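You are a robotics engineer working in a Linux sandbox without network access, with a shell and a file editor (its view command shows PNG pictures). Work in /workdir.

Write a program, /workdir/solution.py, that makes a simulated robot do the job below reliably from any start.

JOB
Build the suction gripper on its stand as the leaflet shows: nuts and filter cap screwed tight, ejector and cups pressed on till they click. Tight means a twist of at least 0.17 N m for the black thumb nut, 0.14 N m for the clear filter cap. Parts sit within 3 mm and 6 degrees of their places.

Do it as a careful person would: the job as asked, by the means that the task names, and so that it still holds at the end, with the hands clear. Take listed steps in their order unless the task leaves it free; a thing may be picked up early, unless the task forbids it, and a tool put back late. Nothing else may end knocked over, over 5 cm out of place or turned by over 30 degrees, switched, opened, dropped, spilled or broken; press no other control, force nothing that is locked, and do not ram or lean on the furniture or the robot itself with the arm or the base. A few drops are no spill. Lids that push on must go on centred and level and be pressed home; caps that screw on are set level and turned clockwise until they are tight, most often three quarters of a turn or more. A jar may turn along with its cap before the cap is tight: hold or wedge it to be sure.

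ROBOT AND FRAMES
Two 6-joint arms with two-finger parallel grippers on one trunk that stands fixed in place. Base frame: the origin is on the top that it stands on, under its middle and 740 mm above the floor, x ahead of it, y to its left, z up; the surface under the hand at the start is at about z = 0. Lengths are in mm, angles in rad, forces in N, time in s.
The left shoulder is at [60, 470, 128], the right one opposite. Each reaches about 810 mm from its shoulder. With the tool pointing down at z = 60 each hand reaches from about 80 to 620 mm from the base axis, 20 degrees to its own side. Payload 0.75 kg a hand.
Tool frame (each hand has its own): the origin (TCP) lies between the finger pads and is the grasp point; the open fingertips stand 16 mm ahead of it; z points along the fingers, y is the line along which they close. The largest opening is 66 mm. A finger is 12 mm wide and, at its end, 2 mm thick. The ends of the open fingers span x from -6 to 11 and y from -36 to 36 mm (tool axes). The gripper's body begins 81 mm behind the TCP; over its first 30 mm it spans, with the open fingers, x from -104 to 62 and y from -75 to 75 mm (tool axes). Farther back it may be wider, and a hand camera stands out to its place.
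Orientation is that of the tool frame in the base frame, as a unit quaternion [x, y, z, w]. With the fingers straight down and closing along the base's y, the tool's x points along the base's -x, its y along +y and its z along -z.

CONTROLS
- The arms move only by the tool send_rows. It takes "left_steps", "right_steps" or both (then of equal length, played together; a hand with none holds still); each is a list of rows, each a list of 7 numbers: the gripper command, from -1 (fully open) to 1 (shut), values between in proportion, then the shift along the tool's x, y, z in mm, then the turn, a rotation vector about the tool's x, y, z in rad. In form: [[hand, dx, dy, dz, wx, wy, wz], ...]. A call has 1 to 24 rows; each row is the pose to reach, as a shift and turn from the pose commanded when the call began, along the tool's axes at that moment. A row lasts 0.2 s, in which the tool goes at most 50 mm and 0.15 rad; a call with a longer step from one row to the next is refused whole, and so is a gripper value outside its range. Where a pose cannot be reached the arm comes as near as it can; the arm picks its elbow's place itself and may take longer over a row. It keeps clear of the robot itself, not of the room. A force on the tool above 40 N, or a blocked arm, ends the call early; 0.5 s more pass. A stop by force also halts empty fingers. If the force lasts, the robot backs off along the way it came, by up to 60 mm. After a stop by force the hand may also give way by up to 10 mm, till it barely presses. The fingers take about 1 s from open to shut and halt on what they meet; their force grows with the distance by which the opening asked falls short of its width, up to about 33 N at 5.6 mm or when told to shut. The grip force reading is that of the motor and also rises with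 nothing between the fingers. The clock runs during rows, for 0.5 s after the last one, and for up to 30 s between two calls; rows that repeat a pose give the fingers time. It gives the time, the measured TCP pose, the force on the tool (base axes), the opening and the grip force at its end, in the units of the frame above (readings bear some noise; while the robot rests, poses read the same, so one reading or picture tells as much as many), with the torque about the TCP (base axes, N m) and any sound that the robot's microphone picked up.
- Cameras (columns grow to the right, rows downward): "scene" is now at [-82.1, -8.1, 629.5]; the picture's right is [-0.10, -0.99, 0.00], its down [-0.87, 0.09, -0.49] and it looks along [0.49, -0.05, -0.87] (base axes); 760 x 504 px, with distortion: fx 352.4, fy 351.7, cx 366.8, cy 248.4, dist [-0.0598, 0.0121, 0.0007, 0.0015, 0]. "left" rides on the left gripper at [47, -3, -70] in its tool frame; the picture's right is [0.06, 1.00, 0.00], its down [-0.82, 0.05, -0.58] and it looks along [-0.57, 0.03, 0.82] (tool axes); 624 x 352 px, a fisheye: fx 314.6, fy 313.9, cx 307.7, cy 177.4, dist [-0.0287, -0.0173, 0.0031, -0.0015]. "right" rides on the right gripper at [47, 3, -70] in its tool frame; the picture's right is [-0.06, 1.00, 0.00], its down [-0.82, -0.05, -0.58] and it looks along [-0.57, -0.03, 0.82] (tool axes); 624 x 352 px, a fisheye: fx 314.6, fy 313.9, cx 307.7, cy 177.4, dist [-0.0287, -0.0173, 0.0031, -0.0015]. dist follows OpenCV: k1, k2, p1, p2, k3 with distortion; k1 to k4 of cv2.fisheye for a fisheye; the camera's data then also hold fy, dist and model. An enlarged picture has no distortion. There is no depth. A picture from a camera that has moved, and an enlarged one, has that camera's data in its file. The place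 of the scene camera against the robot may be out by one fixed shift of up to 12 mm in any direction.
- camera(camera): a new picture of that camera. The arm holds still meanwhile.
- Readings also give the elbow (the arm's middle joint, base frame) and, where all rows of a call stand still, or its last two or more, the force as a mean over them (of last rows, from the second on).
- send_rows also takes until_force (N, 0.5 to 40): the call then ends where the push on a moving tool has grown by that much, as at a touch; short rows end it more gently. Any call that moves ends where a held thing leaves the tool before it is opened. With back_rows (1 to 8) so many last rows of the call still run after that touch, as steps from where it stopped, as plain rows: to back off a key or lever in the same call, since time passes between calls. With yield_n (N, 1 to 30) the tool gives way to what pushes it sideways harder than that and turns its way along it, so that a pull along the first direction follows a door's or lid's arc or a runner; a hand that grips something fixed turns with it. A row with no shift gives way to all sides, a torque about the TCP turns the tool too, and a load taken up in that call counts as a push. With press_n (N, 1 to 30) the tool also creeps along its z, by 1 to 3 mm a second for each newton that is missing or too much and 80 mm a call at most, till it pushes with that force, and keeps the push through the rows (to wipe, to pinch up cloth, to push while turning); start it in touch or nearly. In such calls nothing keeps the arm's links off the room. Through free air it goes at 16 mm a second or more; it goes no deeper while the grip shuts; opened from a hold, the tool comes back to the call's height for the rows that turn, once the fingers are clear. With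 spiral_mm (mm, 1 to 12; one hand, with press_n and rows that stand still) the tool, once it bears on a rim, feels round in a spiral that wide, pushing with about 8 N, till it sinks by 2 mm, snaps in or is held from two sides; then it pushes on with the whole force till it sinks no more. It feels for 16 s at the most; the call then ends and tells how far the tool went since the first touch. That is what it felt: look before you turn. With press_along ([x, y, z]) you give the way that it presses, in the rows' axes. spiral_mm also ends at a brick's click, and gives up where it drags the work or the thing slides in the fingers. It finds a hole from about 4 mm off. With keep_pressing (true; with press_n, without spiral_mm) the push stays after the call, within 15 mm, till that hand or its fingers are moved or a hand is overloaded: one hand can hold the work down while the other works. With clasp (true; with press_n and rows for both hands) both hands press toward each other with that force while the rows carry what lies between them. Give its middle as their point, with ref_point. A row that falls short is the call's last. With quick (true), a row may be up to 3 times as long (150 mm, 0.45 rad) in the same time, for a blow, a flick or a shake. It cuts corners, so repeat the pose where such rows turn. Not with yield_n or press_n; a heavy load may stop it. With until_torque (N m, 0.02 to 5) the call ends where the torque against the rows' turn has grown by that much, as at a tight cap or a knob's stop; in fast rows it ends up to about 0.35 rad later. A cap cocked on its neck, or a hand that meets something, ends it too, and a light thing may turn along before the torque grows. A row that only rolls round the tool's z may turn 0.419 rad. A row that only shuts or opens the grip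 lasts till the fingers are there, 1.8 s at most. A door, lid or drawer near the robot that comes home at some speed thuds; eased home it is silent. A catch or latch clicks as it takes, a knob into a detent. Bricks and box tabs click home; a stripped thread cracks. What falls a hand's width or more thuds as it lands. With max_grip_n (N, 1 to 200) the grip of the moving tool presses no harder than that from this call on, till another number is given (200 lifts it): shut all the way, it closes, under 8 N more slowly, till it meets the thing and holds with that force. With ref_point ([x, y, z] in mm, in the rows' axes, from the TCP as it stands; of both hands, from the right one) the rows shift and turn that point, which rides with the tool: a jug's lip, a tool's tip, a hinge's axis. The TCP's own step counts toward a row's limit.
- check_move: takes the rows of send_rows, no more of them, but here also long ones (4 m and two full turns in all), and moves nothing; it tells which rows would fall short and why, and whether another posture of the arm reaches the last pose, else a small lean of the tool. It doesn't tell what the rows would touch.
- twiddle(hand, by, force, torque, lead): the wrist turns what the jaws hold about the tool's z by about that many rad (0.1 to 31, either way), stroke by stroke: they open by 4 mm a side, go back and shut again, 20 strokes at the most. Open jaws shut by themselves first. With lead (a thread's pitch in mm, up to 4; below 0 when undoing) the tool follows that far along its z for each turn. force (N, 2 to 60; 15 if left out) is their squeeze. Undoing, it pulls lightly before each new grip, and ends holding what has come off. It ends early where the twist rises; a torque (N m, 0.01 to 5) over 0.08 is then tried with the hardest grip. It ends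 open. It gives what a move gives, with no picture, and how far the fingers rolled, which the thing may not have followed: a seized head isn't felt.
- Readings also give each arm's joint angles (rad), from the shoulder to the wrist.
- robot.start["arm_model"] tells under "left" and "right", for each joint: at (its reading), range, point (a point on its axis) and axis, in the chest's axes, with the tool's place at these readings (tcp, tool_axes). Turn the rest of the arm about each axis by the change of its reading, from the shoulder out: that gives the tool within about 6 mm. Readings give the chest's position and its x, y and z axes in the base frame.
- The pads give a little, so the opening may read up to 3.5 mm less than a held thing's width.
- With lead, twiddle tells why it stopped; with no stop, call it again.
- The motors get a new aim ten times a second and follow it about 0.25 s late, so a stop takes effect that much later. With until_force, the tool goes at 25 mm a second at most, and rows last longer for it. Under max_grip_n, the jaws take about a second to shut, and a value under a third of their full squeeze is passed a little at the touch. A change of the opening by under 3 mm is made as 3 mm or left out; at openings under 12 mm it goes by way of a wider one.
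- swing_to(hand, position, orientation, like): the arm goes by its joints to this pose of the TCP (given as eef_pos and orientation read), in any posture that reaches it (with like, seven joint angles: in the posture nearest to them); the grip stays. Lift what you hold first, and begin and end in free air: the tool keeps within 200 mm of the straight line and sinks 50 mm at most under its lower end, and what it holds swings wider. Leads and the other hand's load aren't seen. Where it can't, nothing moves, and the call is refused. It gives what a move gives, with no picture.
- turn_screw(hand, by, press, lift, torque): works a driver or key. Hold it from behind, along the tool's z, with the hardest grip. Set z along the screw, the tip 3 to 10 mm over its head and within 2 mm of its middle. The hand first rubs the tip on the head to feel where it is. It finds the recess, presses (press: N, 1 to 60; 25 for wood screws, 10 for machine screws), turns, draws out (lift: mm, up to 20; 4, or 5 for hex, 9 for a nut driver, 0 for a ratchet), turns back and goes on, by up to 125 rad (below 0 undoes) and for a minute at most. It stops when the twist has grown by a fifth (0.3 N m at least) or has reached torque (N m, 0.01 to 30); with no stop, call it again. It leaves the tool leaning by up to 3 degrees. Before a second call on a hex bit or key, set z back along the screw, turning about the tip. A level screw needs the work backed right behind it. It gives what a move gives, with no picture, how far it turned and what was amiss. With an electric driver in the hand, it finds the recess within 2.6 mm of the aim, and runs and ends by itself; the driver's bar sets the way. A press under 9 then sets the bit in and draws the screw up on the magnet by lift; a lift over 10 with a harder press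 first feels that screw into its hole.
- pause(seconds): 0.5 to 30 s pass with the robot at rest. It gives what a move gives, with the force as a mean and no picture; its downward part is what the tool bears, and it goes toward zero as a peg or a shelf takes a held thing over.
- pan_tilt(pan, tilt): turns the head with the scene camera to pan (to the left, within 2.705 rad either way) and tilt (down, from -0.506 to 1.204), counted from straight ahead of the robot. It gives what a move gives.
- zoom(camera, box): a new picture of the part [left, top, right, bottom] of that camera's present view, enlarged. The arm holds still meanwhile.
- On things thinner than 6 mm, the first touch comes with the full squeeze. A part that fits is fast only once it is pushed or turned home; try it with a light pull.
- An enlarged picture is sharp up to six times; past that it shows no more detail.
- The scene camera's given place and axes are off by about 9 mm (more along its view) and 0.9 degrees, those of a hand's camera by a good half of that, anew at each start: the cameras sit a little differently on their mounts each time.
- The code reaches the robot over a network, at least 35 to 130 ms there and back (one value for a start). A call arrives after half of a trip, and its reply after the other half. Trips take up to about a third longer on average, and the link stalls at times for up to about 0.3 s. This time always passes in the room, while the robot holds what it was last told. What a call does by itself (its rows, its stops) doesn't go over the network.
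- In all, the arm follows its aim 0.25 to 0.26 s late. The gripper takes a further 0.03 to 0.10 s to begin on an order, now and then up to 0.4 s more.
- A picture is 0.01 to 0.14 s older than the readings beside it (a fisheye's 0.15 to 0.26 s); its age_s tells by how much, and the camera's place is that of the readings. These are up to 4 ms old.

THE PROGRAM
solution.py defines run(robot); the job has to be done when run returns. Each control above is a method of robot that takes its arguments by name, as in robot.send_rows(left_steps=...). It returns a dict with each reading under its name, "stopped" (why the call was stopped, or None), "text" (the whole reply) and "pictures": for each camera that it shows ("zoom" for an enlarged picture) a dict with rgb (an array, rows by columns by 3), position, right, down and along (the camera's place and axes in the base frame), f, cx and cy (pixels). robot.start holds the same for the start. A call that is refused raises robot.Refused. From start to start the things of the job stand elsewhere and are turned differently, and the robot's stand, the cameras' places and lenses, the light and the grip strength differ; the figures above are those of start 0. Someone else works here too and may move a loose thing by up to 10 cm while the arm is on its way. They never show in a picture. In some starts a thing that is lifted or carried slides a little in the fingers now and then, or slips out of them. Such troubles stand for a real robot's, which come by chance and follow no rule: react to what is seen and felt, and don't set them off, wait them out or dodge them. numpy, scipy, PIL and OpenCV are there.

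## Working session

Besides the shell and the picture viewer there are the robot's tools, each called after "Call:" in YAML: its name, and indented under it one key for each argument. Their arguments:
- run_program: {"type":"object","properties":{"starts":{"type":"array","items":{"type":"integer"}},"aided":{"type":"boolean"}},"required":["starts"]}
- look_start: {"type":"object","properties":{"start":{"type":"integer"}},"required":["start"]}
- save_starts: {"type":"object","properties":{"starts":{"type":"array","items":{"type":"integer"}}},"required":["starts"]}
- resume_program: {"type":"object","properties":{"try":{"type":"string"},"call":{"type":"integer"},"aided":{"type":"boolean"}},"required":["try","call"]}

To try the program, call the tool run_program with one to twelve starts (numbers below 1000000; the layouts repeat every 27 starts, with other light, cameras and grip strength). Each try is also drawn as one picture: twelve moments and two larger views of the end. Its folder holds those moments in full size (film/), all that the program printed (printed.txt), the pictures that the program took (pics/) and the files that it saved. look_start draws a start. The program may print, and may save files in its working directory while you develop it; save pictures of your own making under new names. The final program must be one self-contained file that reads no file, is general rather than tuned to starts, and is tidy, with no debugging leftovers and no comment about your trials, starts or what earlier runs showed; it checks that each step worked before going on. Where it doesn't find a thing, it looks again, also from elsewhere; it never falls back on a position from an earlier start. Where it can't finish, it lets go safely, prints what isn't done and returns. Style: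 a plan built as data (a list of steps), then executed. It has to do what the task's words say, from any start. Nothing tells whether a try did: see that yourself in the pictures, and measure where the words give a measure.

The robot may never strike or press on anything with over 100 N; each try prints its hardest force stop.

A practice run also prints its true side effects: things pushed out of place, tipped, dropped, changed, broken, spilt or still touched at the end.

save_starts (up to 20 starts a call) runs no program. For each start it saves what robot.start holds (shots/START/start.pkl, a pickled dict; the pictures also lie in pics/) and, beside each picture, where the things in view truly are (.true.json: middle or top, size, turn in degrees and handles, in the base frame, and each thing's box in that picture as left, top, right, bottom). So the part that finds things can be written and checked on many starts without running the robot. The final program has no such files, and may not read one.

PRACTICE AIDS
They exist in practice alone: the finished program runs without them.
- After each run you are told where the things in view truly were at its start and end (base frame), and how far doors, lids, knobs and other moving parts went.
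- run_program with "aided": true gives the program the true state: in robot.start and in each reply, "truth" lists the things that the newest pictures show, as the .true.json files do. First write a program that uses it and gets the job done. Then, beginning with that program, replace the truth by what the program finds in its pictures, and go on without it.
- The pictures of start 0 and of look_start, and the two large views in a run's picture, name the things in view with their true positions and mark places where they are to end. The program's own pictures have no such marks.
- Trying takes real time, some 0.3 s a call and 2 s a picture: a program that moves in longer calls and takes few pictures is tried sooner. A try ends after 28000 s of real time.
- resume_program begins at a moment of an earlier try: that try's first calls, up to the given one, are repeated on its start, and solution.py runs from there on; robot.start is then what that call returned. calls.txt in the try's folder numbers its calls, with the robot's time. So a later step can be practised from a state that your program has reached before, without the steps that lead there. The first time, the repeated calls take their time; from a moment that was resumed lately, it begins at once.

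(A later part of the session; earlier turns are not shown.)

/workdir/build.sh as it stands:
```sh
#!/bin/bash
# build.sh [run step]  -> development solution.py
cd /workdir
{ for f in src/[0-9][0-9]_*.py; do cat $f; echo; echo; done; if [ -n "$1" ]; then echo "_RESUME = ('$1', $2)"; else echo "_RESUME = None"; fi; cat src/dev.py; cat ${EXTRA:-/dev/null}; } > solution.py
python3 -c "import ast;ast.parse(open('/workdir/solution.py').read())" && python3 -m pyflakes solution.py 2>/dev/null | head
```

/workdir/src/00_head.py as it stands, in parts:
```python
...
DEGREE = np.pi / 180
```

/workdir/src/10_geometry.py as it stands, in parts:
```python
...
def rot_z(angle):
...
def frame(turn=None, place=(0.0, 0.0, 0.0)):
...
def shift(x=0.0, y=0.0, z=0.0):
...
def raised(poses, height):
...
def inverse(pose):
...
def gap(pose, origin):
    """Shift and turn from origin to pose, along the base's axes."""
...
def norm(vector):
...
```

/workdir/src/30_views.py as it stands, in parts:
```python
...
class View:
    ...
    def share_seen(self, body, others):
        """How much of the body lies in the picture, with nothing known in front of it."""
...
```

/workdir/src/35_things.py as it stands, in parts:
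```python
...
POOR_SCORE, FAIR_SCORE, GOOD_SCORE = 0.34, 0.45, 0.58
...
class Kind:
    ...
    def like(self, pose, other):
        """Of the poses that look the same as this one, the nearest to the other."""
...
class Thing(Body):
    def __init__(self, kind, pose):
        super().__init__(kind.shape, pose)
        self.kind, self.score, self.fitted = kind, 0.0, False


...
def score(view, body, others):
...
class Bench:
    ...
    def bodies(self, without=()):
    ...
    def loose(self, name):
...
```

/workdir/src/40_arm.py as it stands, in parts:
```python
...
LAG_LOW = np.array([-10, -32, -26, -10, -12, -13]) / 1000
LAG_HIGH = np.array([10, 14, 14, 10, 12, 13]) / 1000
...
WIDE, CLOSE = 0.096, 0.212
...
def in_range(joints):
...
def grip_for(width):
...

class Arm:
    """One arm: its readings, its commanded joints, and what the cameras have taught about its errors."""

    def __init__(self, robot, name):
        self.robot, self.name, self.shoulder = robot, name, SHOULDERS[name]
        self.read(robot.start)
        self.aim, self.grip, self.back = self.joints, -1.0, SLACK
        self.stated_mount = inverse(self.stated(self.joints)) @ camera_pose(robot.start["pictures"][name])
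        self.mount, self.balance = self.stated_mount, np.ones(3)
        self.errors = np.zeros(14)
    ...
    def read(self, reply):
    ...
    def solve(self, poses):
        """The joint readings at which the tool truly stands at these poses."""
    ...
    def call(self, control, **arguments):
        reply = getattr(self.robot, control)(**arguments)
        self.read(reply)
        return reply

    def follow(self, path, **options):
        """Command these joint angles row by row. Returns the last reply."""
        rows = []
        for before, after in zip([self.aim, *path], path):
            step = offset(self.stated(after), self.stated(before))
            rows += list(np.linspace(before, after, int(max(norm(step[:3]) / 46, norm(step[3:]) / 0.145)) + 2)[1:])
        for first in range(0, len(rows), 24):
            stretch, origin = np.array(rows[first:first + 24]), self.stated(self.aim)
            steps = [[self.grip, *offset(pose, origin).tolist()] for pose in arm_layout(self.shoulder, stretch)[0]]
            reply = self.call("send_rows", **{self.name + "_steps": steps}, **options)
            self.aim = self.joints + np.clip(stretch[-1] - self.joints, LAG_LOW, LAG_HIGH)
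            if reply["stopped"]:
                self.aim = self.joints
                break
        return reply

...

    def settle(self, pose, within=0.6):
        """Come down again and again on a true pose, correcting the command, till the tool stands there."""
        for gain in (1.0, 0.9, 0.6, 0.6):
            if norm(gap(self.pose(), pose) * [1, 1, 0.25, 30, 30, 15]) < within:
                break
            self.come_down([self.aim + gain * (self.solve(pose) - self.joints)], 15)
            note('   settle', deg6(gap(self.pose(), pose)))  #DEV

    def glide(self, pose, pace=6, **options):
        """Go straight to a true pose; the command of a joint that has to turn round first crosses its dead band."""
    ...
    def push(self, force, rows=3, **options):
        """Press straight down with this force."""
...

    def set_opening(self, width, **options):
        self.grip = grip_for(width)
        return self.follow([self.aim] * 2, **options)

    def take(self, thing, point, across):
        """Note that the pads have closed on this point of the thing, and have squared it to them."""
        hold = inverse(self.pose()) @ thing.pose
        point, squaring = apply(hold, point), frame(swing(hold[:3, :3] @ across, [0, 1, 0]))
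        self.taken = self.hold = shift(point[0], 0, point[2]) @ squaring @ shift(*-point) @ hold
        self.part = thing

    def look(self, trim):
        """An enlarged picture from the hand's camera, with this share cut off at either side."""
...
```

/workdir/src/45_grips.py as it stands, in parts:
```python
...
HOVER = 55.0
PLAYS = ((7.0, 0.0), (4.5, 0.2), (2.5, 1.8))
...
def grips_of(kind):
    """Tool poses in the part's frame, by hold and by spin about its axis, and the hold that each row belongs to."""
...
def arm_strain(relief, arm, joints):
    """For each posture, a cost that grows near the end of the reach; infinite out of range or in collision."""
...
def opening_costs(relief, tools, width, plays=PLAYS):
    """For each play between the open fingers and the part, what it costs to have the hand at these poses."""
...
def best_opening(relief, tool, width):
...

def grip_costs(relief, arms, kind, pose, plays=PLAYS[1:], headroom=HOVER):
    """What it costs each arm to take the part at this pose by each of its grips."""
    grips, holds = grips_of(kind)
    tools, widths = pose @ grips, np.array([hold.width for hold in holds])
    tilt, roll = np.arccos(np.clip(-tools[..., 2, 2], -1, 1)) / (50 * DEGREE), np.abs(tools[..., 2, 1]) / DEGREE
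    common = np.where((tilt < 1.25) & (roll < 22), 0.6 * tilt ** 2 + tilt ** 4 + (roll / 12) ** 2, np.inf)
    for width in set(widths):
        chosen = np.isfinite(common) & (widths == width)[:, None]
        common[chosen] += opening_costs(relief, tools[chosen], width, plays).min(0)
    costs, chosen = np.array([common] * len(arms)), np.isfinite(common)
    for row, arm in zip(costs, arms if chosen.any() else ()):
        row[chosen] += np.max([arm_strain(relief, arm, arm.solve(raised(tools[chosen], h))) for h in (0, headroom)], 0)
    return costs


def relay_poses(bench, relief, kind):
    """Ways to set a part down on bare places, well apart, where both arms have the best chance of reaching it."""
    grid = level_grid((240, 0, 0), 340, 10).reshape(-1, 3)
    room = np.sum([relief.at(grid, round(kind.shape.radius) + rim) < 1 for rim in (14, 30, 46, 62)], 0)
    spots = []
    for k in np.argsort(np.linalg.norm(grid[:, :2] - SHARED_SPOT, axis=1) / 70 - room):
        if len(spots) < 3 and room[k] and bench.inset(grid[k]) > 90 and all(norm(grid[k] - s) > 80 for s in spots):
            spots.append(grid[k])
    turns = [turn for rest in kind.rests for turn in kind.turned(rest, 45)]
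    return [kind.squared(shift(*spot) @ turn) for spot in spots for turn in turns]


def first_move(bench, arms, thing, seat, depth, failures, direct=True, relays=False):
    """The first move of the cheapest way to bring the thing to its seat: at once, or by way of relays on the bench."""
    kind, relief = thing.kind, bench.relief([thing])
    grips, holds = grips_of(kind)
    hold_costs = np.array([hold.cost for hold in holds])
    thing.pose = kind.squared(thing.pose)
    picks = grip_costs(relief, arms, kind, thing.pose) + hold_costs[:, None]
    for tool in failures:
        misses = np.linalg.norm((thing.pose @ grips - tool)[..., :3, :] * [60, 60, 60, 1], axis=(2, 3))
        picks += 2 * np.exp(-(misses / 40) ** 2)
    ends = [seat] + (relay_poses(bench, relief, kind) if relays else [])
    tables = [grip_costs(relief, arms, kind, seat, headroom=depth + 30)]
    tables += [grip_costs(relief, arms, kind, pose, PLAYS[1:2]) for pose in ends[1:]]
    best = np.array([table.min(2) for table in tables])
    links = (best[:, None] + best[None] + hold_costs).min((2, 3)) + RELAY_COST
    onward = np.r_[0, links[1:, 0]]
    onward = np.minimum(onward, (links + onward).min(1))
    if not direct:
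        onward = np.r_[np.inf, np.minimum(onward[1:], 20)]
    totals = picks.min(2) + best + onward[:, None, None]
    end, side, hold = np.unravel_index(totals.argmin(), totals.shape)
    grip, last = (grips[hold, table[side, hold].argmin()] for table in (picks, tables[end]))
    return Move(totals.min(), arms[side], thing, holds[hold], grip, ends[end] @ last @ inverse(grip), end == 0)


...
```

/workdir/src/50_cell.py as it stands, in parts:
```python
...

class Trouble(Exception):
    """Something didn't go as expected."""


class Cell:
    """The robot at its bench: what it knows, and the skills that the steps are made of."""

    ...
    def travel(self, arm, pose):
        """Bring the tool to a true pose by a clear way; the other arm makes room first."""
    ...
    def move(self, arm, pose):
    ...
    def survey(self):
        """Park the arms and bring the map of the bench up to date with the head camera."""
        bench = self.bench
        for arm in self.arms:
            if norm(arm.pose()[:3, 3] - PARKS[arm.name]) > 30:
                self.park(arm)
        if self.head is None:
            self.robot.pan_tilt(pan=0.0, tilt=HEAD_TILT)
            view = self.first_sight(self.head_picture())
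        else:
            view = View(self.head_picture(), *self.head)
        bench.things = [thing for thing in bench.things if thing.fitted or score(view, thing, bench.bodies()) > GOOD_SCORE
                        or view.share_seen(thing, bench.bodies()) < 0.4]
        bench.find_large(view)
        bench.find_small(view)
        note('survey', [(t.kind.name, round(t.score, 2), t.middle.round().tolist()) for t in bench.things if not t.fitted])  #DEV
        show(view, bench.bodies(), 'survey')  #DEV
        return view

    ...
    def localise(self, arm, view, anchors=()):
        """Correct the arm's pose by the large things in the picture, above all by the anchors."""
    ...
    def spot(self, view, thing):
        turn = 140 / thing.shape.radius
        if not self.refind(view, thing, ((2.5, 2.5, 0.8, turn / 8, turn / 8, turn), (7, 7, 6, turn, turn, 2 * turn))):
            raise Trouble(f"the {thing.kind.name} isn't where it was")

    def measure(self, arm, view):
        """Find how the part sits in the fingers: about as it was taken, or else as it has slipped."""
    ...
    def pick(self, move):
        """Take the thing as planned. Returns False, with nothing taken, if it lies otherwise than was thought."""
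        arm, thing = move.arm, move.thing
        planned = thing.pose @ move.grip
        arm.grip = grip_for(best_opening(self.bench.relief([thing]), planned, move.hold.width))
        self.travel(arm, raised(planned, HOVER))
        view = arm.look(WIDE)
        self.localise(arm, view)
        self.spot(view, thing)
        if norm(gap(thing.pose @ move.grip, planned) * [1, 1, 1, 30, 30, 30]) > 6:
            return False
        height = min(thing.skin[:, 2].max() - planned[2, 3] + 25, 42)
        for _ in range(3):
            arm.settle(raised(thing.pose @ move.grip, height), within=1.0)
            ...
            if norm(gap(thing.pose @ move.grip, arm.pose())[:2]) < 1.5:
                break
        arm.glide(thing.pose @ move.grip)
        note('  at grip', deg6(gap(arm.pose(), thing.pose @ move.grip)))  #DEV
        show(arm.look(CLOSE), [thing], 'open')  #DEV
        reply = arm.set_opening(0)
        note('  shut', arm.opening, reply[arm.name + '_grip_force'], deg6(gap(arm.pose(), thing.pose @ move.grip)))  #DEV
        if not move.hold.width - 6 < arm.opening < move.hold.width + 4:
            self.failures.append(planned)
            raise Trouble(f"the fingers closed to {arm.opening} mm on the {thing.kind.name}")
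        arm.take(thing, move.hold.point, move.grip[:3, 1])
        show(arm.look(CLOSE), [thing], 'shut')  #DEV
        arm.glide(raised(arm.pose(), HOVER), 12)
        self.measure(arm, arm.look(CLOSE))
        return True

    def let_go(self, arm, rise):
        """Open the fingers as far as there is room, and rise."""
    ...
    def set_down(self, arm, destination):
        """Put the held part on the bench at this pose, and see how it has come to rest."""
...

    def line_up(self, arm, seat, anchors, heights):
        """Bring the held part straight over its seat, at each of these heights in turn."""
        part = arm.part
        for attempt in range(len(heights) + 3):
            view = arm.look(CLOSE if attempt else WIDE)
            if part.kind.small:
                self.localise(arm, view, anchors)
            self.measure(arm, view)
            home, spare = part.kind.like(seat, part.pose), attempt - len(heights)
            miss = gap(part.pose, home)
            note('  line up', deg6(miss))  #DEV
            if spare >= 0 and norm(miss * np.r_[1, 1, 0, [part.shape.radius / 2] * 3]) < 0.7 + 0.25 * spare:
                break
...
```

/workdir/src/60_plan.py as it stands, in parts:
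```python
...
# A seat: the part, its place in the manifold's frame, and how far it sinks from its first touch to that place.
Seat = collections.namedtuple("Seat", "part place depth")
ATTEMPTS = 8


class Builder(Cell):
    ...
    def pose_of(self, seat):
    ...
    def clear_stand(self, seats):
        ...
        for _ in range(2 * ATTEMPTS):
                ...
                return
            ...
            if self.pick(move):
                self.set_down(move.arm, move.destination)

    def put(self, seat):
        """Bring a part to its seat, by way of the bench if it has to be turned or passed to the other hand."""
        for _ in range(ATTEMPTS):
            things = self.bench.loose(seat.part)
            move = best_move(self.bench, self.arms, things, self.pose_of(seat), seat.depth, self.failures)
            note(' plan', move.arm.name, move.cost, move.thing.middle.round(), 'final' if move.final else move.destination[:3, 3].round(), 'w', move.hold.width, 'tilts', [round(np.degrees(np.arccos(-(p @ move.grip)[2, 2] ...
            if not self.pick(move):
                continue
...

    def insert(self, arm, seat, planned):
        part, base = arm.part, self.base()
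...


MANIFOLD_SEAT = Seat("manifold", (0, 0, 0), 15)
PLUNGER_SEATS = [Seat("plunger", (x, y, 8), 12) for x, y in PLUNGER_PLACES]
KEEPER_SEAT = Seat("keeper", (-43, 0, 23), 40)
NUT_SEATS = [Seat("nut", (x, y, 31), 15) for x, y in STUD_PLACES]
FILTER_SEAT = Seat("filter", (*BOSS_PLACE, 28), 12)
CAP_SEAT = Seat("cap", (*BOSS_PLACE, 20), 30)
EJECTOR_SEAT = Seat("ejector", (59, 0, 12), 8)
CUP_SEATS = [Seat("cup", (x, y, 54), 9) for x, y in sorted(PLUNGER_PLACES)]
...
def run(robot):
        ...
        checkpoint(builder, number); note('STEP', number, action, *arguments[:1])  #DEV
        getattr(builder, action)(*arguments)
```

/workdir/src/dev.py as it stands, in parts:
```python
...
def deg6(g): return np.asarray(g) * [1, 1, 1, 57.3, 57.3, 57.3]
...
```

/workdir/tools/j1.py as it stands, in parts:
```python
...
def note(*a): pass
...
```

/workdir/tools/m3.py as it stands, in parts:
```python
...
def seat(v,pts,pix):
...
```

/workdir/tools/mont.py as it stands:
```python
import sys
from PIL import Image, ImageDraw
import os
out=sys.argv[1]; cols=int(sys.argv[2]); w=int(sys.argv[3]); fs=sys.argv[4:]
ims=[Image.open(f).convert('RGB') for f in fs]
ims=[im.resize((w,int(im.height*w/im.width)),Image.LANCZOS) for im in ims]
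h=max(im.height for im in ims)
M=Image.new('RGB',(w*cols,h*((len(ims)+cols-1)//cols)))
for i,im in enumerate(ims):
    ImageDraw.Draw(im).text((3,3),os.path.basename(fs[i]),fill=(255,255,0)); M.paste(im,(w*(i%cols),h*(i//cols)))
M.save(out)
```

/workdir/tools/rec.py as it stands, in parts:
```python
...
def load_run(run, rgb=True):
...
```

```bash
cd /workdir; python3 - <<'E'
def sub(f,a,b,n=1):
    s=open(f).read(); assert s.count(a)>=1,(f,a); open(f,'w').write(s.replace(a,b) if n==0 else s.replace(a,b,n))
f='src/40_arm.py'
sub(f,'''class Arm:
''','''class Trouble(Exception):
    """Something didn't go as expected."""


class Arm:
''')
sub(f,'''        reply = getattr(self.robot, control)(**arguments)
        self.read(reply)
        return reply
''','''        opening = self.opening
        reply = getattr(self.robot, control)(**arguments)
        self.read(reply)
        if reply["stopped"]:
            self.aim = self.joints
        if self.part and ("left the tool" in (reply["stopped"] or "") or self.opening < min(opening / 2, 6)):
            part, self.part = self.part, None
            part.lost = True
            raise Trouble(f"the {part.kind.name} slipped out of the fingers")
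        return reply
''')
sub(f,'''            self.aim = self.joints + np.clip(stretch[-1] - self.joints, LAG_LOW, LAG_HIGH)
            if reply["stopped"]:
                self.aim = self.joints
                break
''','''            if reply["stopped"]:
                break
            self.aim = self.joints + np.clip(stretch[-1] - self.joints, LAG_LOW, LAG_HIGH)
''')
sub(f,'for gain in (1.0, 0.9, 0.6, 0.6):','for gain in (1.0, 0.7, 0.5):')
sub(f,'def settle(self, pose, within=0.6):','def settle(self, pose, within=0.9):')
sub('src/35_things.py','self.kind, self.score, self.fitted = kind, 0.0, False','self.kind, self.score, self.fitted, self.lost = kind, 0.0, False, False')
c='src/50_cell.py'
sub(c,'''class Trouble(Exception):
    """Something didn't go as expected."""


''','')
sub(c,'''        bench.things = [thing for thing in bench.things if thing.fitted or score(view, thing, bench.bodies()) > GOOD_SCORE
                        or view.share_seen(thing, bench.bodies()) < 0.4]
''','''        bench.things = [thing for thing in bench.things if not thing.lost]
        bench.things = [thing for thing in bench.things if thing.fitted or score(view, thing, bench.bodies()) > GOOD_SCORE
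                        or view.share_seen(thing, bench.bodies()) < 0.4]
''')
sub(c,'''            raise Trouble(f"the {thing.kind.name} isn't where it was")
''','''            thing.lost = True
            raise Trouble(f"the {thing.kind.name} isn't where it was")
''')
sub(c,'''            self.failures.append(planned)
            raise Trouble(f"the fingers closed to {arm.opening} mm on the {thing.kind.name}")
''','''            self.failures.append(planned)
            arm.set_opening(opening)
            raise Trouble(f"the fingers didn't close on the {thing.kind.name} as they should")
''')
sub(c,'''        arm.grip = grip_for(best_opening(self.bench.relief([thing]), planned, move.hold.width))
''','''        opening = best_opening(self.bench.relief([thing]), planned, move.hold.width)
        arm.grip = grip_for(opening)
''')
s=open(c).read()
a=s.index('    def line_up(')
s=s[:a]+'''    def put_aside(self, arm):
        """Set the held part down on a bare place, in the way that suits this hand best."""
        relief = self.bench.relief([arm.part])
        poses = np.array([arm.part.kind.like(pose, pose @ frame(rot_z(spin))) for pose in relay_poses(self.bench, relief, arm.part.kind)
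                          for spin in np.arange(0, 2 * np.pi, np.pi / 6)])
        costs = tool_costs(relief, [arm], poses @ inverse(arm.hold), np.full(len(poses), arm.opening))[0]
        if np.isinf(costs.min()):
            raise Trouble(f"there is no place for the {arm.part.kind.name}")
        self.set_down(arm, poses[costs.argmin()])

    def withdraw(self, arm):
        """Rise straight up till the hand is clear of the work."""
        pose = arm.pose()
        for rise in (130 - pose[2, 3], 30):
            if pose[2, 3] < 110 and in_range(arm.solve(raised(pose, rise))):
                return arm.glide(raised(pose, rise), 12)

    def recover(self):
        """Empty the hands, and look at the whole bench again."""
        for arm in self.arms:
            self.withdraw(arm)
            if arm.part:
                self.put_aside(arm)
        self.survey()

    def line_up(self, arm, seat, anchors, heights):
        """Bring the held part straight over its seat, at each of these heights in turn."""
        part = arm.part
        for attempt in range(len(heights) + 2):
            view = arm.look(CLOSE if attempt else WIDE)
            if part.kind.small:
                self.localise(arm, view, anchors)
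            self.measure(arm, view)
            home = part.kind.like(seat, part.pose)
            miss = gap(part.pose, home)
            note('  line up', deg6(miss))  #DEV
            if attempt >= len(heights) and norm(miss * np.r_[1, 1, 0, [part.shape.radius / 2] * 3]) < 1.1:
                break
            arm.settle(raised(home @ inverse(arm.hold), heights[min(attempt, len(heights) - 1)]))
'''
open(c,'w').write(s)
g='src/45_grips.py'
s=open(g).read()
a=s.index('def grip_costs('); b=s.index('def relay_poses(')
s=s[:a]+'''def tool_costs(relief, arms, tools, widths, plays=PLAYS[1:], headroom=HOVER):
    """What it costs each arm to come down on each of these tool poses, round parts of these widths."""
    tilt, roll = np.arccos(np.clip(-tools[:, 2, 2], -1, 1)) / (50 * DEGREE), np.abs(tools[:, 2, 1]) / DEGREE
    common = np.where((tilt < 1.25) & (roll < 22), 0.6 * tilt ** 2 + tilt ** 4 + (roll / 12) ** 2, np.inf)
    for width in set(widths):
        chosen = np.isfinite(common) & (widths == width)
        common[chosen] += opening_costs(relief, tools[chosen], width, plays).min(0)
    costs, chosen = np.array([common] * len(arms)), np.isfinite(common)
    for row, arm in zip(costs, arms if chosen.any() else ()):
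        row[chosen] += np.max([arm_strain(relief, arm, arm.solve(raised(tools[chosen], h))) for h in (0, headroom)], 0)
    return costs


def grip_costs(relief, arms, kind, pose, **options):
    """What it costs each arm to take the part at this pose by each of its grips."""
    grips, holds = grips_of(kind)
    widths = np.repeat([hold.width for hold in holds], kind.folds)
    return tool_costs(relief, arms, pose @ grips.reshape(-1, 4, 4), widths, **options).reshape(len(arms), len(holds), -1)


'''+s[b:]
s=s.replace("kind, pose, PLAYS[1:2]) for","kind, pose, plays=PLAYS[1:2]) for")
open(g,'w').write(s)
p='src/60_plan.py'
s=open(p).read()
a=s.index('    def insert('); b=s.index('MANIFOLD_SEAT =')
s=s[:a]+'''    def height_over(self, seat, part):
        return part.pose[2, 3] - self.pose_of(seat)[2, 3]

    def insert(self, arm, seat, planned):
        """Lower the held part into its seat; where it bears on the rim, try again a little to the side."""
        part, base = arm.part, self.base()
        tool = planned @ inverse(arm.hold)
        if not part.kind.small:
            self.travel(arm, shift(-75, 35, seat.depth + 45) @ tool)
            self.localise(arm, arm.look(WIDE), [base])
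        self.travel(arm, raised(tool, seat.depth + 30))
        for attempt, aside in enumerate(SEARCH):
            heights = (seat.depth + 10, seat.depth + 3.5)[attempt > 0:]
            self.line_up(arm, self.pose_of(seat) @ shift(*aside), [base], heights)
            reply = arm.push(6, rows=6)
            note('  sunk', deg6(gap(arm.pose() @ arm.hold, part.kind.like(self.pose_of(seat), part.pose))), reply[arm.name + '_wrist_force'])  #DEV
            view = arm.look(CLOSE)
            self.localise(arm, view, [base])
            self.measure(arm, view)
            note('  seen', deg6(gap(part.pose, part.kind.like(self.pose_of(seat), part.pose))))  #DEV
            if self.height_over(seat, part) < seat.enough:
                break
            arm.glide(raised(arm.pose(), seat.depth + 12 - self.height_over(seat, part)))
        else:
            raise Trouble(f"the {seat.part} doesn't go into its seat")
        self.let_go(arm, HOVER)
        view = arm.look(WIDE)
        self.localise(arm, view, [base])
        part.pose = home = part.kind.like(raised(self.pose_of(seat), self.height_over(seat, part)), part.pose)
        self.spot(view, part)
        note('  seated', deg6(gap(part.pose, part.kind.like(self.pose_of(seat), part.pose))))  #DEV
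        part.fitted, self.seated[seat] = True, part

    def achieve(self, action, *arguments):
        """Carry out a step; after trouble, put things in order and try again. Returns whether it is done."""
        for attempt in range(ATTEMPTS):
            try:
                if attempt:
                    self.recover()
                getattr(self, action)(*arguments)
                return True
            except (Trouble, self.robot.Refused) as trouble:
                print(f"{action}: {trouble}")
                note('TROUBLE', trouble)  #DEV
        return False


'''+s[b:]
s=s.replace('''"part place depth")
ATTEMPTS = 8
''','''"part place depth enough", defaults=[3.0])
ATTEMPTS = 8
SEARCH = [(0, 0), (0, 0), (1.3, 0), (-1.3, 0), (0, 1.3), (0, -1.3)]
''')
s=s.replace('''            things = self.bench.loose(seat.part)
''','''            things = self.bench.loose(seat.part)
            if not things:
                raise Trouble(f"no {seat.part} is to be seen")
''')
s=s.replace('''            self.set_down(move.arm, move.destination)

    def height''','''            self.set_down(move.arm, move.destination)
        raise Trouble(f"the {seat.part} didn't get to its seat")

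    def height''')
s=s.replace('(x, y, 31), 15)','(x, y, 31), 15, 12)').replace('20), 30)','20), 30, 8)').replace('(59, 0, 12), 8)','(59, 0, 12), 8, 6)').replace('54), 9)','54), 9, 6)')
s=s.replace('''        getattr(builder, action)(*arguments)
''','''        if not builder.achieve(action, *arguments):
            return
''')
open(p,'w').write(s)
E
./build.sh 017_start3 5; grep -n "STEP 5" runs/017_start3/log.txt; python3 - <<'E'
import pickle
f=open('/workdir/runs/017_start3/states.pkl','rb')
E
head -3 runs/017_start3/calls.txt; wc -l runs/017_start3/calls.txt
```

```text
95:[127 194s c8] STEP 5 put Seat(part='plunger', place=(-68.0, -16.0, 8), depth=12)
1 3.5 s send_rows
2 5.2 s send_rows
3 6.3 s pan_tilt
140 runs/017_start3/calls.txt
```

Call:
resume_program:
  try: "017_start3"
  call: 127

```text
start 3: the program ran to its end; ended at 407 s after 131 calls; force stops 0; side effects: gr keeper is still touched; picture: runs/018_start3/film.png
truly, at the start (base frame, mm): blue manifold middle [75.0, 235.0, 23.0], turned -104.0 degrees; keeper plate middle [227.0, 306.0, 16.0], turned -127.0 degrees; white filter middle [330.0, -162.0, 11.0], turned 82.0 degrees; brass plunger middle [95.0, -42.0, 28.0], turned -163.0 degrees; brass plunger middle [395.0, -219.0, 28.0], turned -71.0 degrees; brass plunger middle [46.0, -66.0, 28.0], turned 167.0 degrees; brass plunger middle [297.0, -463.0, 28.0], turned -155.0 degrees; black thumb nut middle [272.0, -187.0, 8.0], turned -147.0 degrees; black thumb nut middle [382.0, -459.0, 8.0], turned 170.0 degrees; clear filter cap middle [348.0, -21.0, 18.0], turned 131.0 degrees; vacuum ejector middle [84.0, -302.0, 9.0], turned -20.0 degrees; red suction cup middle [130.0, -138.0, 10.0], turned 104.0 degrees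; red suction cup middle [286.0, -355.0, 10.0], turned -11.0 degrees; red suction cup middle [187.0, -176.0, 10.0], turned 40.0 degrees; red suction cup middle [333.0, -417.0, 24.0], turned 24.0 degrees; leaflet middle [520.0, 101.0, 133.0], turned -88.0 degrees
truly, at the end (base frame, mm): blue manifold middle [245.0, -21.0, 51.0], turned -90.0 degrees; keeper plate middle [243.0, 22.0, 115.0], turned 90.0 degrees; white filter middle [330.0, -162.0, 11.0], turned 82.0 degrees; brass plunger middle [235.0, -17.0, 55.0], turned -72.0 degrees; brass plunger middle [311.0, 8.0, 7.0], turned 157.0 degrees; brass plunger middle [229.0, -3.0, 64.0], turned 34.0 degrees; brass plunger middle [229.0, 47.0, 64.0], turned 12.0 degrees; black thumb nut middle [272.0, -187.0, 8.0], turned -147.0 degrees; black thumb nut middle [382.0, -459.0, 8.0], turned 170.0 degrees; clear filter cap middle [351.0, -21.0, 18.0], turned 131.0 degrees; vacuum ejector middle [84.0, -302.0, 9.0], turned -20.0 degrees; red suction cup middle [130.0, -138.0, 10.0], turned 104.0 degrees; red suction cup middle [286.0, -355.0, 10.0], turned -11.0 degrees; red suction cup middle [187.0, -176.0, 10.0], turned 40.0 degrees; red suction cup middle [333.0, -417.0, 24.0], turned 24.0 degrees; fittings holder middle [330.0, -310.0, 7.0], turned -90.0 degrees
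put: the keeper doesn't go into its seat
put: there is no place for the keeper
put: there is no place for the keeper
put: there is no place for the keeper
put: there is no place for the keeper
put: there is no place for the keeper
put: there is no place for the keeper
put: there is no place for the keeper
```

```bash
cd /workdir; grep -v "   settle" runs/018_start3/log.txt | cut -c1-200 | sed -n '1,400p' | awk '/STEP 7/{f=1} f||/STEP|sunk|seen|seated|plan/' | head -130
```

```text
[127 0s c1] STEP 5 put Seat(part='plunger', place=(-68.0, -16.0, 8), depth=12, enough=3.0)
[127 0s c1]  plan right 0.46 [ 296. -462.   27.] final w 9.60 tilts [7, 7]
[154 243s c3]   sunk [ 0.6 -0.3 -0.   0.1 -0.2 -0.1] [-1.6, 0.7, 9.2]
[155 243s c4]   seen [-0.1  0.4 -0.3  0.2 -0.1 -0. ]
[158 247s c4]   seated [ 0.3  0.3 -0.6  0.  -0.4 -0. ]
[158 247s c4] STEP 6 put Seat(part='plunger', place=(-18.0, -16.0, 8), depth=12, enough=3.0)
[158 247s c4]  plan right 1.02 [ 45. -66.  27.] final w 9.60 tilts [22, 22]
[179 285s c6]   sunk [ 1.2  0.3  1.1  0.2 -0.1 -0.1] [-2.4, -0.1, 6.9]
[180 285s c6]   seen [ 0.4  0.2  0.4  0.1 -0.3 -0. ]
[183 289s c6]   seated [ 0.2  0.3  0.4 -0.1  0.2  0. ]
[183 289s c6] STEP 7 put Seat(part='keeper', place=(-43, 0, 23), depth=40, enough=3.0)
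[183 289s c7]  plan left 0.81 [226. 306.  16.] final w 52 tilts [0, 0]
[185 297s c7]   move right cost 1.56 [ 380. -400.  250.] [-1.3  2.8 -4.5  0.4  0.4  0.5]
[186 301s c7]   move left cost 1.35 [228. 308.  82.] [ 1.5  3.2  1.4  0.4 -0.4 -0.2]
[187 301s c7]   localise 0.93 ['keeper'] [ 0.1 -0.7 -1.1  0.1 -0.1 -0.1]
[187 301s c7]   refind keeper [0.93] [ 0.1  0.4  0.1 -0.   0.   0.1]
[189 303s c7]   refind keeper [0.94] [ 0.1  0.2 -0.2  0.  -0.1  0.1]
[190 305s c7]   at grip [-0.9  0.  -0.4 -0.   0.3  0.2]
[192 307s c7]   shut 51.50 32.10 [-1.2  0.3 -1.1  0.2  0.5  0.2]
[195 309s c7]   measure keeper [0.68, 0.68] [-0.2 -0.2  0.3 -0.1 -0.2 -0. ] [-0.2 -0.2  0.3 -0.1 -0.3 -0.1]  51.50
[197 316s c8]   move left cost 1.62 [169.  55. 150.] [ 2.5  1.7 -3.5  0.7 -0.2 -0.2]
[198 316s c8]   localise 0.76 ['manifo', 'stand', 'wide t', 'long t'] [ 0.6  1.1  1.8 -0.   0.1  0. ]
[199 319s c8]   move left cost 0.36 [244.  20. 135.] [ 2.7  2.8 -4.3  0.8 -0.2 -0.1]
[200 319s c8]   measure keeper [0.84, 0.84] [-0.   0.1  0.2 -0.   0.2 -0.1] [-0.   0.1  0.2 -0.   0.4 -0.1]  51.50
[200 319s c8]   line up [ 2.9  3.7 65.4  1.1 -0.1 -0.1]
[203 324s c8]   measure keeper [0.9, 0.9] [ 0.   0.3  0.4 -0.1  0.3 -0.1] [ 0.   0.3  0.4 -0.1  0.5 -0.1]  51.50
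[203 324s c8]   line up [ 0.4  1.5 48.8  0.1  0.1 -0.2]
[207 331s c9]   measure keeper [0.89, 0.89] [ 0.   0.3  0.4 -0.1  0.3 -0.1] [ 0.   0.3  0.4 -0.1  0.5 -0.1]  51.50
[207 331s c9]   line up [-1.4  0.5 41.4  0.3  0.2  0. ]
[210 336s c9]   measure keeper [0.86, 0.86] [ 0.   0.3  0.4 -0.1  0.3 -0.1] [ 0.   0.3  0.4 -0.1  0.5 -0.1]  51.50
[210 336s c9]   line up [ 0.9  0.2 43.4  0.   0.1  0. ]
[211 338s c9]   sunk [ 0.3  0.2 24.2 -0.   0.   0. ] [0.7, 0.6, -0.7]
[212 338s c9]   localise 0.89 ['manifo', 'stand', 'wide t', 'long t'] [-1.  -0.4 -0.3  0.1 -0.  -0.1]
[212 338s c10]   measure keeper [0.92, 0.92] [ 0.   0.3  0.3 -0.2  0.2 -0. ] [ 0.   0.3  0.3 -0.2  0.4 -0.1]  51.50
[212 338s c10]   seen [-0.6  0.6 23.7  0.3  0.1 -0. ]
[214 341s c10]   measure keeper [0.86, 0.86] [-0.   0.1  0.2 -0.1  0.2 -0.1] [-0.   0.1  0.3 -0.1  0.4 -0.1]  51.50
[214 341s c10]   line up [-1.8 -0.  50.4  0.6  0.2  0.1]
[216 344s c10]   measure keeper [0.89, 0.89] [ 0.   0.3  0.4 -0.2  0.3 -0.1] [ 0.   0.3  0.4 -0.2  0.4 -0.1]  51.50
[216 344s c10]   line up [ 0.7  0.2 43.6  0.1  0.1 -0.5]
[217 346s c10]   sunk [ 2.3 -5.3 41.8 -1.9 -0.8 -0.4] [0.4, -2.2, 6.0]
[218 346s c10]   localise 0.90 ['manifo', 'stand', 'wide t', 'long t'] [ 0.6 -0.5 -1.4  0.1  0.1 -0.1]
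[218 346s c11]   measure keeper [0.89, 0.89] [-0.   0.4  0.4  1.2  0.4  0. ] [-0.   0.4  0.4  1.2  0.6 -0. ]  51.50
[218 346s c11]   seen [ 3.1 -4.9 40.2 -0.1 -0.4 -0.5]
[220 348s c11]   measure keeper [0.85, 0.85] [-0.1  0.2  0.3  1.4  0.3 -0. ] [-0.1  0.2  0.3  1.4  0.5 -0. ]  51.50
[220 348s c11]   line up [ 1.2  0.1 41.7  1.2 -0.1 -0.5]
[224 356s c11]   measure keeper [0.9, 0.9] [-0.   0.3  0.5  0.9  0.5 -0. ] [-0.   0.4  0.5  0.9  0.7 -0. ]  51.50
[224 356s c11]   line up [ 0.8  0.5 43.8 -0.4  0.3 -0.1]
[225 358s c11]   sunk [ 2.2 -6.7 40.5 -2.1 -0.4  0. ] [1.2, -0.4, 7.0]
[226 358s c12]   localise 0.91 ['manifo', 'stand', 'wide t', 'long t'] [ 0.2 -0.2 -0.3  0.   0.  -0. ]
[226 358s c12]   measure keeper [0.88, 0.89] [-0.   0.5  0.5  2.8  0.6  0.1] [-0.   0.5  0.5  2.8  0.8  0.1]  51.50
[226 358s c12]   seen [ 2.6 -6.1 40.2 -0.1 -0.2 -0. ]
[228 360s c12]   measure keeper [0.85, 0.85] [-0.1  0.3  0.4  2.9  0.4  0. ] [-0.1  0.3  0.4  3.   0.7  0. ]  51.50
[228 360s c12]   line up [ 0.4 -3.1 40.8  1.2  0.1 -0.1]
[231 365s c12]   measure keeper [0.38, 0.87] [-0.  -0.6 -2.4  1.2  0.2  0.3] [-0.   0.7  0.7  7.2  1.   0.2] SLIPPED 51.50
[231 365s c12]   line up [-0.6  1.2 42.2  4.6  0.7 -0.1]
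[234 370s c13]   measure keeper [0.88, 0.88] [-0.   0.   0.  -0.3  0.1 -0. ] [-0.   0.   0.  -0.3  0.1 -0. ]  51.50
[234 370s c13]   line up [ 0.9  0.6 44.4 -0.2  0.  -0.3]
[237 377s c13]   sunk [ 1.9 -3.9 38.3 -1.6 -0.6  0.3] [1.2, -2.2, -1.3]
[238 377s c13]   localise 0.88 ['manifo', 'stand', 'wide t', 'long t'] [-0.8 -0.6  0.7 -0.2  0.1  0. ]
[238 377s c13]   measure keeper [0.86, 0.86] [-0.  -0.   0.1 -0.5 -0.  -0. ] [-0.  -0.   0.1 -0.5 -0.  -0. ]  51.50
[238 377s c13]   seen [ 1.2 -3.8 38.7 -1.9 -0.6  0.3]
[240 379s c14]   measure keeper [0.84, 0.84] [-0.  -0.2 -0.1 -0.5  0.  -0. ] [-0.  -0.2 -0.1 -0.6  0.1 -0. ]  51.50
[240 379s c14]   line up [-2.2  0.5 39.8 -0.5  0.1  0.2]
[244 386s c14]   measure keeper [0.83, 0.83] [-0.  -0.   0.1 -0.9  0.1 -0. ] [-0.  -0.   0.1 -0.9  0.2 -0. ]  51.50
[244 386s c14]   line up [ 0.7  1.1 41.9 -0.   0.1 -0.2]
[247 391s c14]   measure keeper [0.88, 0.88] [-0.  -0.   0.1 -0.9  0.1 -0. ] [-0.  -0.   0.1 -1.   0.2 -0. ]  51.50
[247 391s c14]   line up [-0.3  0.7 44.7 -0.1  0.  -0. ]
[248 394s c14]   sunk [ 3.1 -5.2 41.2 -2.  -0.7  0.2] [0.4, -2.0, -0.4]
[249 394s c15]   localise 0.89 ['manifo', 'stand', 'wide t', 'long t'] [-0.4  0.5 -0.8  0.1  0.   0. ]
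[249 394s c15]   measure keeper [0.87, 0.87] [-0.  -0.1  0.1 -0.9 -0.  -0. ] [-0.  -0.   0.1 -0.9 -0.  -0. ]  51.50
[249 394s c15]   seen [ 2.8 -3.9 39.8 -1.8 -0.8  0.1]
[251 396s c15]   measure keeper [0.86, 0.86] [-0.  -0.2 -0.1 -0.9  0.  -0. ] [-0.  -0.2 -0.1 -0.9  0.  -0. ]  51.50
[251 396s c15]   line up [ 1.9 -0.5 41.7 -0.6 -0.1  0.1]
[254 401s c15]   measure keeper [0.88, 0.88] [-0.  -0.1  0.1 -1.3  0.1 -0. ] [-0.  -0.1  0.1 -1.3  0.1 -0. ]  51.50
[254 401s c15]   line up [-0.   0.5 42.6 -0.2  0.2 -0.2]
[255 403s c15]   sunk [ 0.1 -6.6 40.  -2.3 -0.6 -0. ] [1.1, -0.1, 4.5]
[256 403s c16]   localise 0.89 ['manifo', 'stand', 'wide t', 'long t'] [ 1.  -0.2  0.  -0.  -0.1 -0.1]
[256 403s c16]   measure keeper [0.85, 0.85] [-0.  -0.1  0.1 -1.3  0.1 -0.1] [-0.  -0.1  0.1 -1.3  0.1 -0.1]  51.50
[256 403s c16]   seen [ 1.1 -6.  39.5 -2.2 -0.6 -0.2]
[257 405s c16] TROUBLE the keeper doesn't go into its seat
[258 407s c16] TROUBLE there is no place for the keeper
[258 407s c16] TROUBLE there is no place for the keeper
[258 407s c16] TROUBLE there is no place for the keeper
[258 407s c16] TROUBLE there is no place for the keeper
[258 407s c16] TROUBLE there is no place for the keeper
[258 407s c16] TROUBLE there is no place for the keeper
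[258 407s c16] TROUBLE there is no place for the keeper
```

```bash
cd /workdir; python3 - <<'E'
def sub(f,a,b,n=1):
    s=open(f).read(); assert s.count(a)>=1,(f,a); open(f,'w').write(s.replace(a,b) if n==0 else s.replace(a,b,n))
f='src/40_arm.py'
sub(f,'''    def set_opening(self''','''    def sink(self, force, way):
        """Press down till the tool has gone about this far, or goes no farther."""
        end = self.pose()[2, 3] - way
        for _ in range(4):
            height = self.pose()[2, 3]
            reply = self.push(force, int(np.clip((height - end) / 3, 0, 20)) + 3)
            note('   push', height - self.pose()[2, 3], reply[self.name + '_wrist_force'])  #DEV
            if self.pose()[2, 3] > height - 1.5 or self.pose()[2, 3] < end + 1:
                break
        return reply

    def set_opening(self''')
sub(f,"        self.part = thing\n","        self.part, thing.origin = thing, thing.pose\n")
sub('src/35_things.py','self.kind, self.score, self.fitted, self.lost = kind, 0.0, False, False','self.kind, self.origin, self.score, self.fitted, self.lost = kind, pose, 0.0, False, False')
sub('src/60_plan.py','reply = arm.push(6, rows=6)','reply = arm.sink(6, self.height_over(seat, part))')
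c='src/50_cell.py'
s=open(c).read()
a=s.index('    def put_aside('); b=s.index('    def withdraw(')
s=s[:a]+'''    def put_aside(self, arm):
        """Put the held part back, or down on a bare place if that suits the hand better."""
        part, relief = arm.part, self.bench.relief([arm.part])
        spins = [frame(rot_z(2 * np.pi * k / part.kind.folds)) for k in range(part.kind.folds)]
        poses = np.array([part.origin] + [pose @ spin for pose in relay_poses(self.bench, relief, part.kind)
                                          for spin in spins if part.kind.small])
        costs = tool_costs(relief, [arm], poses @ inverse(arm.hold), np.full(len(poses), arm.opening))[0]
        self.set_down(arm, poses[costs.argmin()])

'''+s[b:]
open(c,'w').write(s)
E
./build.sh 018_start3 7
```

```text
(no output)
```

Call:
resume_program:
  try: "018_start3"
  call: 183

```text
start 3: the program ran to its end; ended at 1341 s after 643 calls; force stops 0; side effects: gr keeper is still touched; picture: runs/019_start3/film.png
truly, at the start (base frame, mm): blue manifold middle [75.0, 235.0, 23.0], turned -104.0 degrees; keeper plate middle [227.0, 306.0, 16.0], turned -127.0 degrees; white filter middle [330.0, -162.0, 11.0], turned 82.0 degrees; brass plunger middle [95.0, -42.0, 28.0], turned -163.0 degrees; brass plunger middle [395.0, -219.0, 28.0], turned -71.0 degrees; brass plunger middle [46.0, -66.0, 28.0], turned 167.0 degrees; brass plunger middle [297.0, -463.0, 28.0], turned -155.0 degrees; black thumb nut middle [272.0, -187.0, 8.0], turned -147.0 degrees; black thumb nut middle [382.0, -459.0, 8.0], turned 170.0 degrees; clear filter cap middle [348.0, -21.0, 18.0], turned 131.0 degrees; vacuum ejector middle [84.0, -302.0, 9.0], turned -20.0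 degrees; red suction cup middle [130.0, -138.0, 10.0], turned 104.0 degrees; red suction cup middle [286.0, -355.0, 10.0], turned -11.0 degrees; red suction cup middle [187.0, -176.0, 10.0], turned 40.0 degrees; red suction cup middle [333.0, -417.0, 24.0], turned 24.0 degrees; leaflet middle [520.0, 101.0, 133.0], turned -88.0 degrees
truly, at the end (base frame, mm): blue manifold middle [245.0, -21.0, 51.0], turned -90.0 degrees; keeper plate middle [244.0, 22.0, 92.0], turned 90.0 degrees; white filter middle [330.0, -162.0, 11.0], turned 82.0 degrees; brass plunger middle [227.0, -23.0, 54.0], turned -74.0 degrees; brass plunger middle [311.0, 8.0, 7.0], turned 157.0 degrees; brass plunger middle [229.0, -3.0, 64.0], turned 35.0 degrees; brass plunger middle [229.0, 47.0, 64.0], turned 12.0 degrees; black thumb nut middle [272.0, -187.0, 8.0], turned -147.0 degrees; black thumb nut middle [382.0, -459.0, 8.0], turned 170.0 degrees; clear filter cap middle [351.0, -21.0, 18.0], turned 131.0 degrees; vacuum ejector middle [84.0, -302.0, 9.0], turned -20.0 degrees; red suction cup middle [130.0, -138.0, 10.0], turned 104.0 degrees; red suction cup middle [286.0, -355.0, 10.0], turned -11.0 degrees; red suction cup middle [187.0, -176.0, 10.0], turned 40.0 degrees; red suction cup middle [333.0, -417.0, 24.0], turned 24.0 degrees; fittings holder middle [330.0, -310.0, 7.0], turned -90.0 degrees
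put: the keeper doesn't go into its seat
put: the keeper doesn't go into its seat
put: the keeper doesn't go into its seat
put: the keeper doesn't go into its seat
put: the keeper doesn't go into its seat
put: the keeper slipped out of the fingers
put: the keeper doesn't go into its seat
put: the keeper doesn't go into its seat
```

```bash
cd /workdir; ls runs/018_start3/dbg | tr '\n' ' '; python3 tools/mont.py /tmp/a.png 4 450 runs/018_start3/dbg/{0155,0158,0180,0183,0200,0207,0212,0214}*.jpg; grep "STEP 5" -A200 runs/018_start3/log.txt | grep "move" | head -12
```

```text
0131_plunger.jpg 0134_plunger.jpg 0136_open.jpg 0138_shut.jpg 0140_held.jpg 0143_held.jpg 0147_held.jpg 0150_held.jpg 0153_held.jpg 0155_held.jpg 0158_plunger.jpg 0161_plunger.jpg 0163_plunger.jpg 0165_open.jpg 0167_shut.jpg 0169_held.jpg 0172_held.jpg 0175_held.jpg 0178_held.jpg 0180_held.jpg 0183_plunger.jpg 0187_keeper.jpg 0189_keeper.jpg 0191_open.jpg 0193_shut.jpg 0195_held.jpg 0200_held.jpg 0203_held.jpg 0207_held.jpg 0210_held.jpg 0212_held.jpg 0214_held.jpg 0216_held.jpg 0218_held.jpg 0220_held.jpg 0224_held.jpg 0226_held.jpg 0228_held.jpg 0231_held.jpg 0234_held.jpg 0238_held.jpg 0240_held.jpg 0244_held.jpg 0247_held.jpg 0249_held.jpg 0251_held.jpg 0254_held.jpg 0256_held.jpg [129 202s c1]   move left cost 2.10 [380. 430. 250.] [ 0.6  1.9  1.4  0.1 -0.  -0.1]
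[130 205s c1]   move right cost 0.63 [ 299. -462.   97.] [-0.4  3.3 13.8  0.4 -0.4  0. ]
[142 224s c2]   move right cost 1.77 [225.  48. 119.] [-1.5  2.4  1.3 -0.2 -0.6  0.7]
[160 256s c4]   move right cost 3.14 [ 49. -69.  95.] [-1.6 -0.2 -2.1 -0.1 -0.5  0.5]
[171 273s c5]   move right cost 3.10 [222.  -3. 117.] [-3.9  0.9 -4.  -0.2  0.3  0.6]
[185 297s c7]   move right cost 1.56 [ 380. -400.  250.] [-1.3  2.8 -4.5  0.4  0.4  0.5]
[186 301s c7]   move left cost 1.35 [228. 308.  82.] [ 1.5  3.2  1.4  0.4 -0.4 -0.2]
[197 316s c8]   move left cost 1.62 [169.  55. 150.] [ 2.5  1.7 -3.5  0.7 -0.2 -0.2]
[199 319s c8]   move left cost 0.36 [244.  20. 135.] [ 2.7  2.8 -4.3  0.8 -0.2 -0.1]
```

View /tmp/a.png

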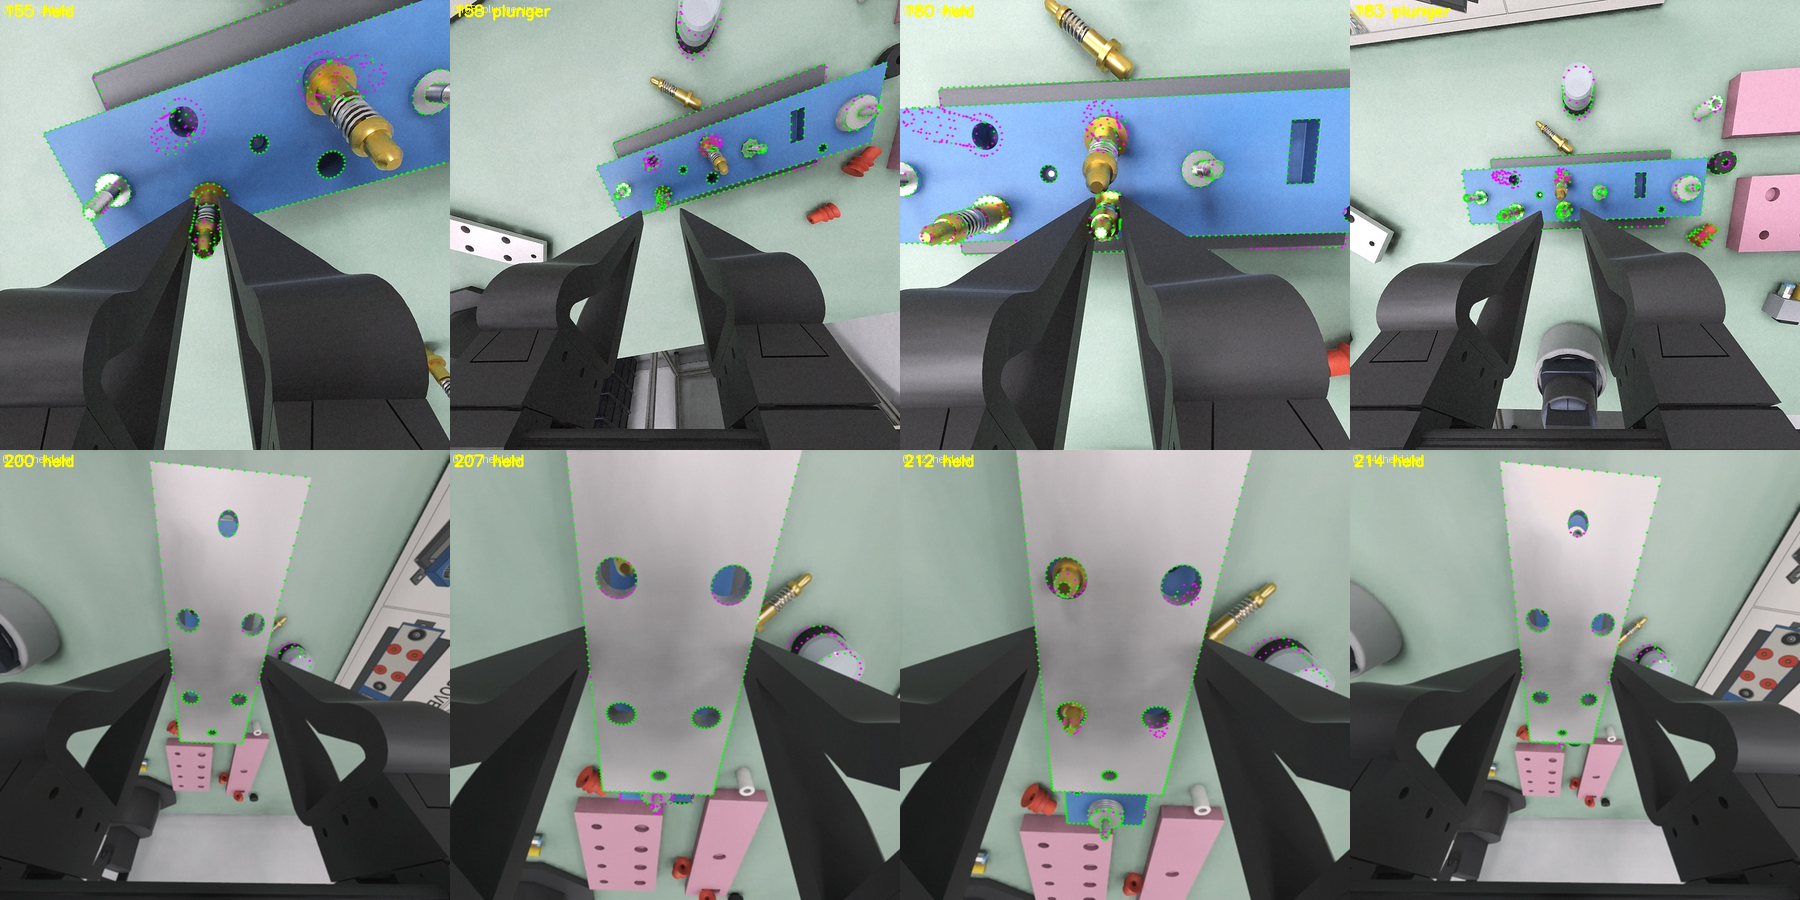

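```bash
cd /workdir; ls runs/018_start3/film runs/018_start3/pics | head -30; python3 tools/mont.py /tmp/a.png 3 600 runs/017_start3/dbg/0127*.jpg runs/018_start3/dbg/{0131,0143}*.jpg runs/018_start3/film/*0[0-2].*; python3 - <<'E'
import sys; sys.path.insert(0,'/workdir/tools')
from rec import *
s,c=load_run('017_start3',False); r=[x for x in c if x[0]==127][0][3]
s2,c2=load_run('018_start3',False)
print(r.keys()); print({k:v for k,v in s2.items() if k in('time','left_eef_pos','right_eef_pos')})
r=[x for x in c if x[0]==126][0][3]; print(r['time'],r['left_eef_pos'],r['right_eef_pos'])
E
```

```text
runs/018_start3/film:
00_66s.png
01_84s.png
02_96s.png
03_118s.png
04_145s.png
05_162s.png
06_193s.png
07_221s.png
08_261s.png
09_315s.png
10_353s.png
11_407s.png

runs/018_start3/pics:
157_zoom.json
157_zoom.png
162_zoom.json
162_zoom.png
165_zoom.json
165_zoom.png
167_zoom.json
167_zoom.png
169_zoom.json
169_zoom.png
171_zoom.json
171_zoom.png
175_zoom.json
175_zoom.png
179_zoom.json
dict_keys(['stopped', 'text', '0.73 times; it has an f, cx and cy of its own', 'pictures'])
{'time': 193.2, 'left_eef_pos': [256.3, -5.4, 139.6], 'right_eef_pos': [380.7, -390.4, 260.1]}
193.5 [256.7, -4.4, 123.1] [380.5, -390.3, 245.0]Traceback (most recent call last):
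  File "/workdir/tools/mont.py", line 5, in <module>
    ims=[Image.open(f).convert('RGB') for f in fs]
         ~~~~~~~~~~^^^
    fp = builtins.open(filename, "rb")
FileNotFoundError: [Errno 2] No such file or directory: 'runs/018_start3/film/*0[0-2].*'
```

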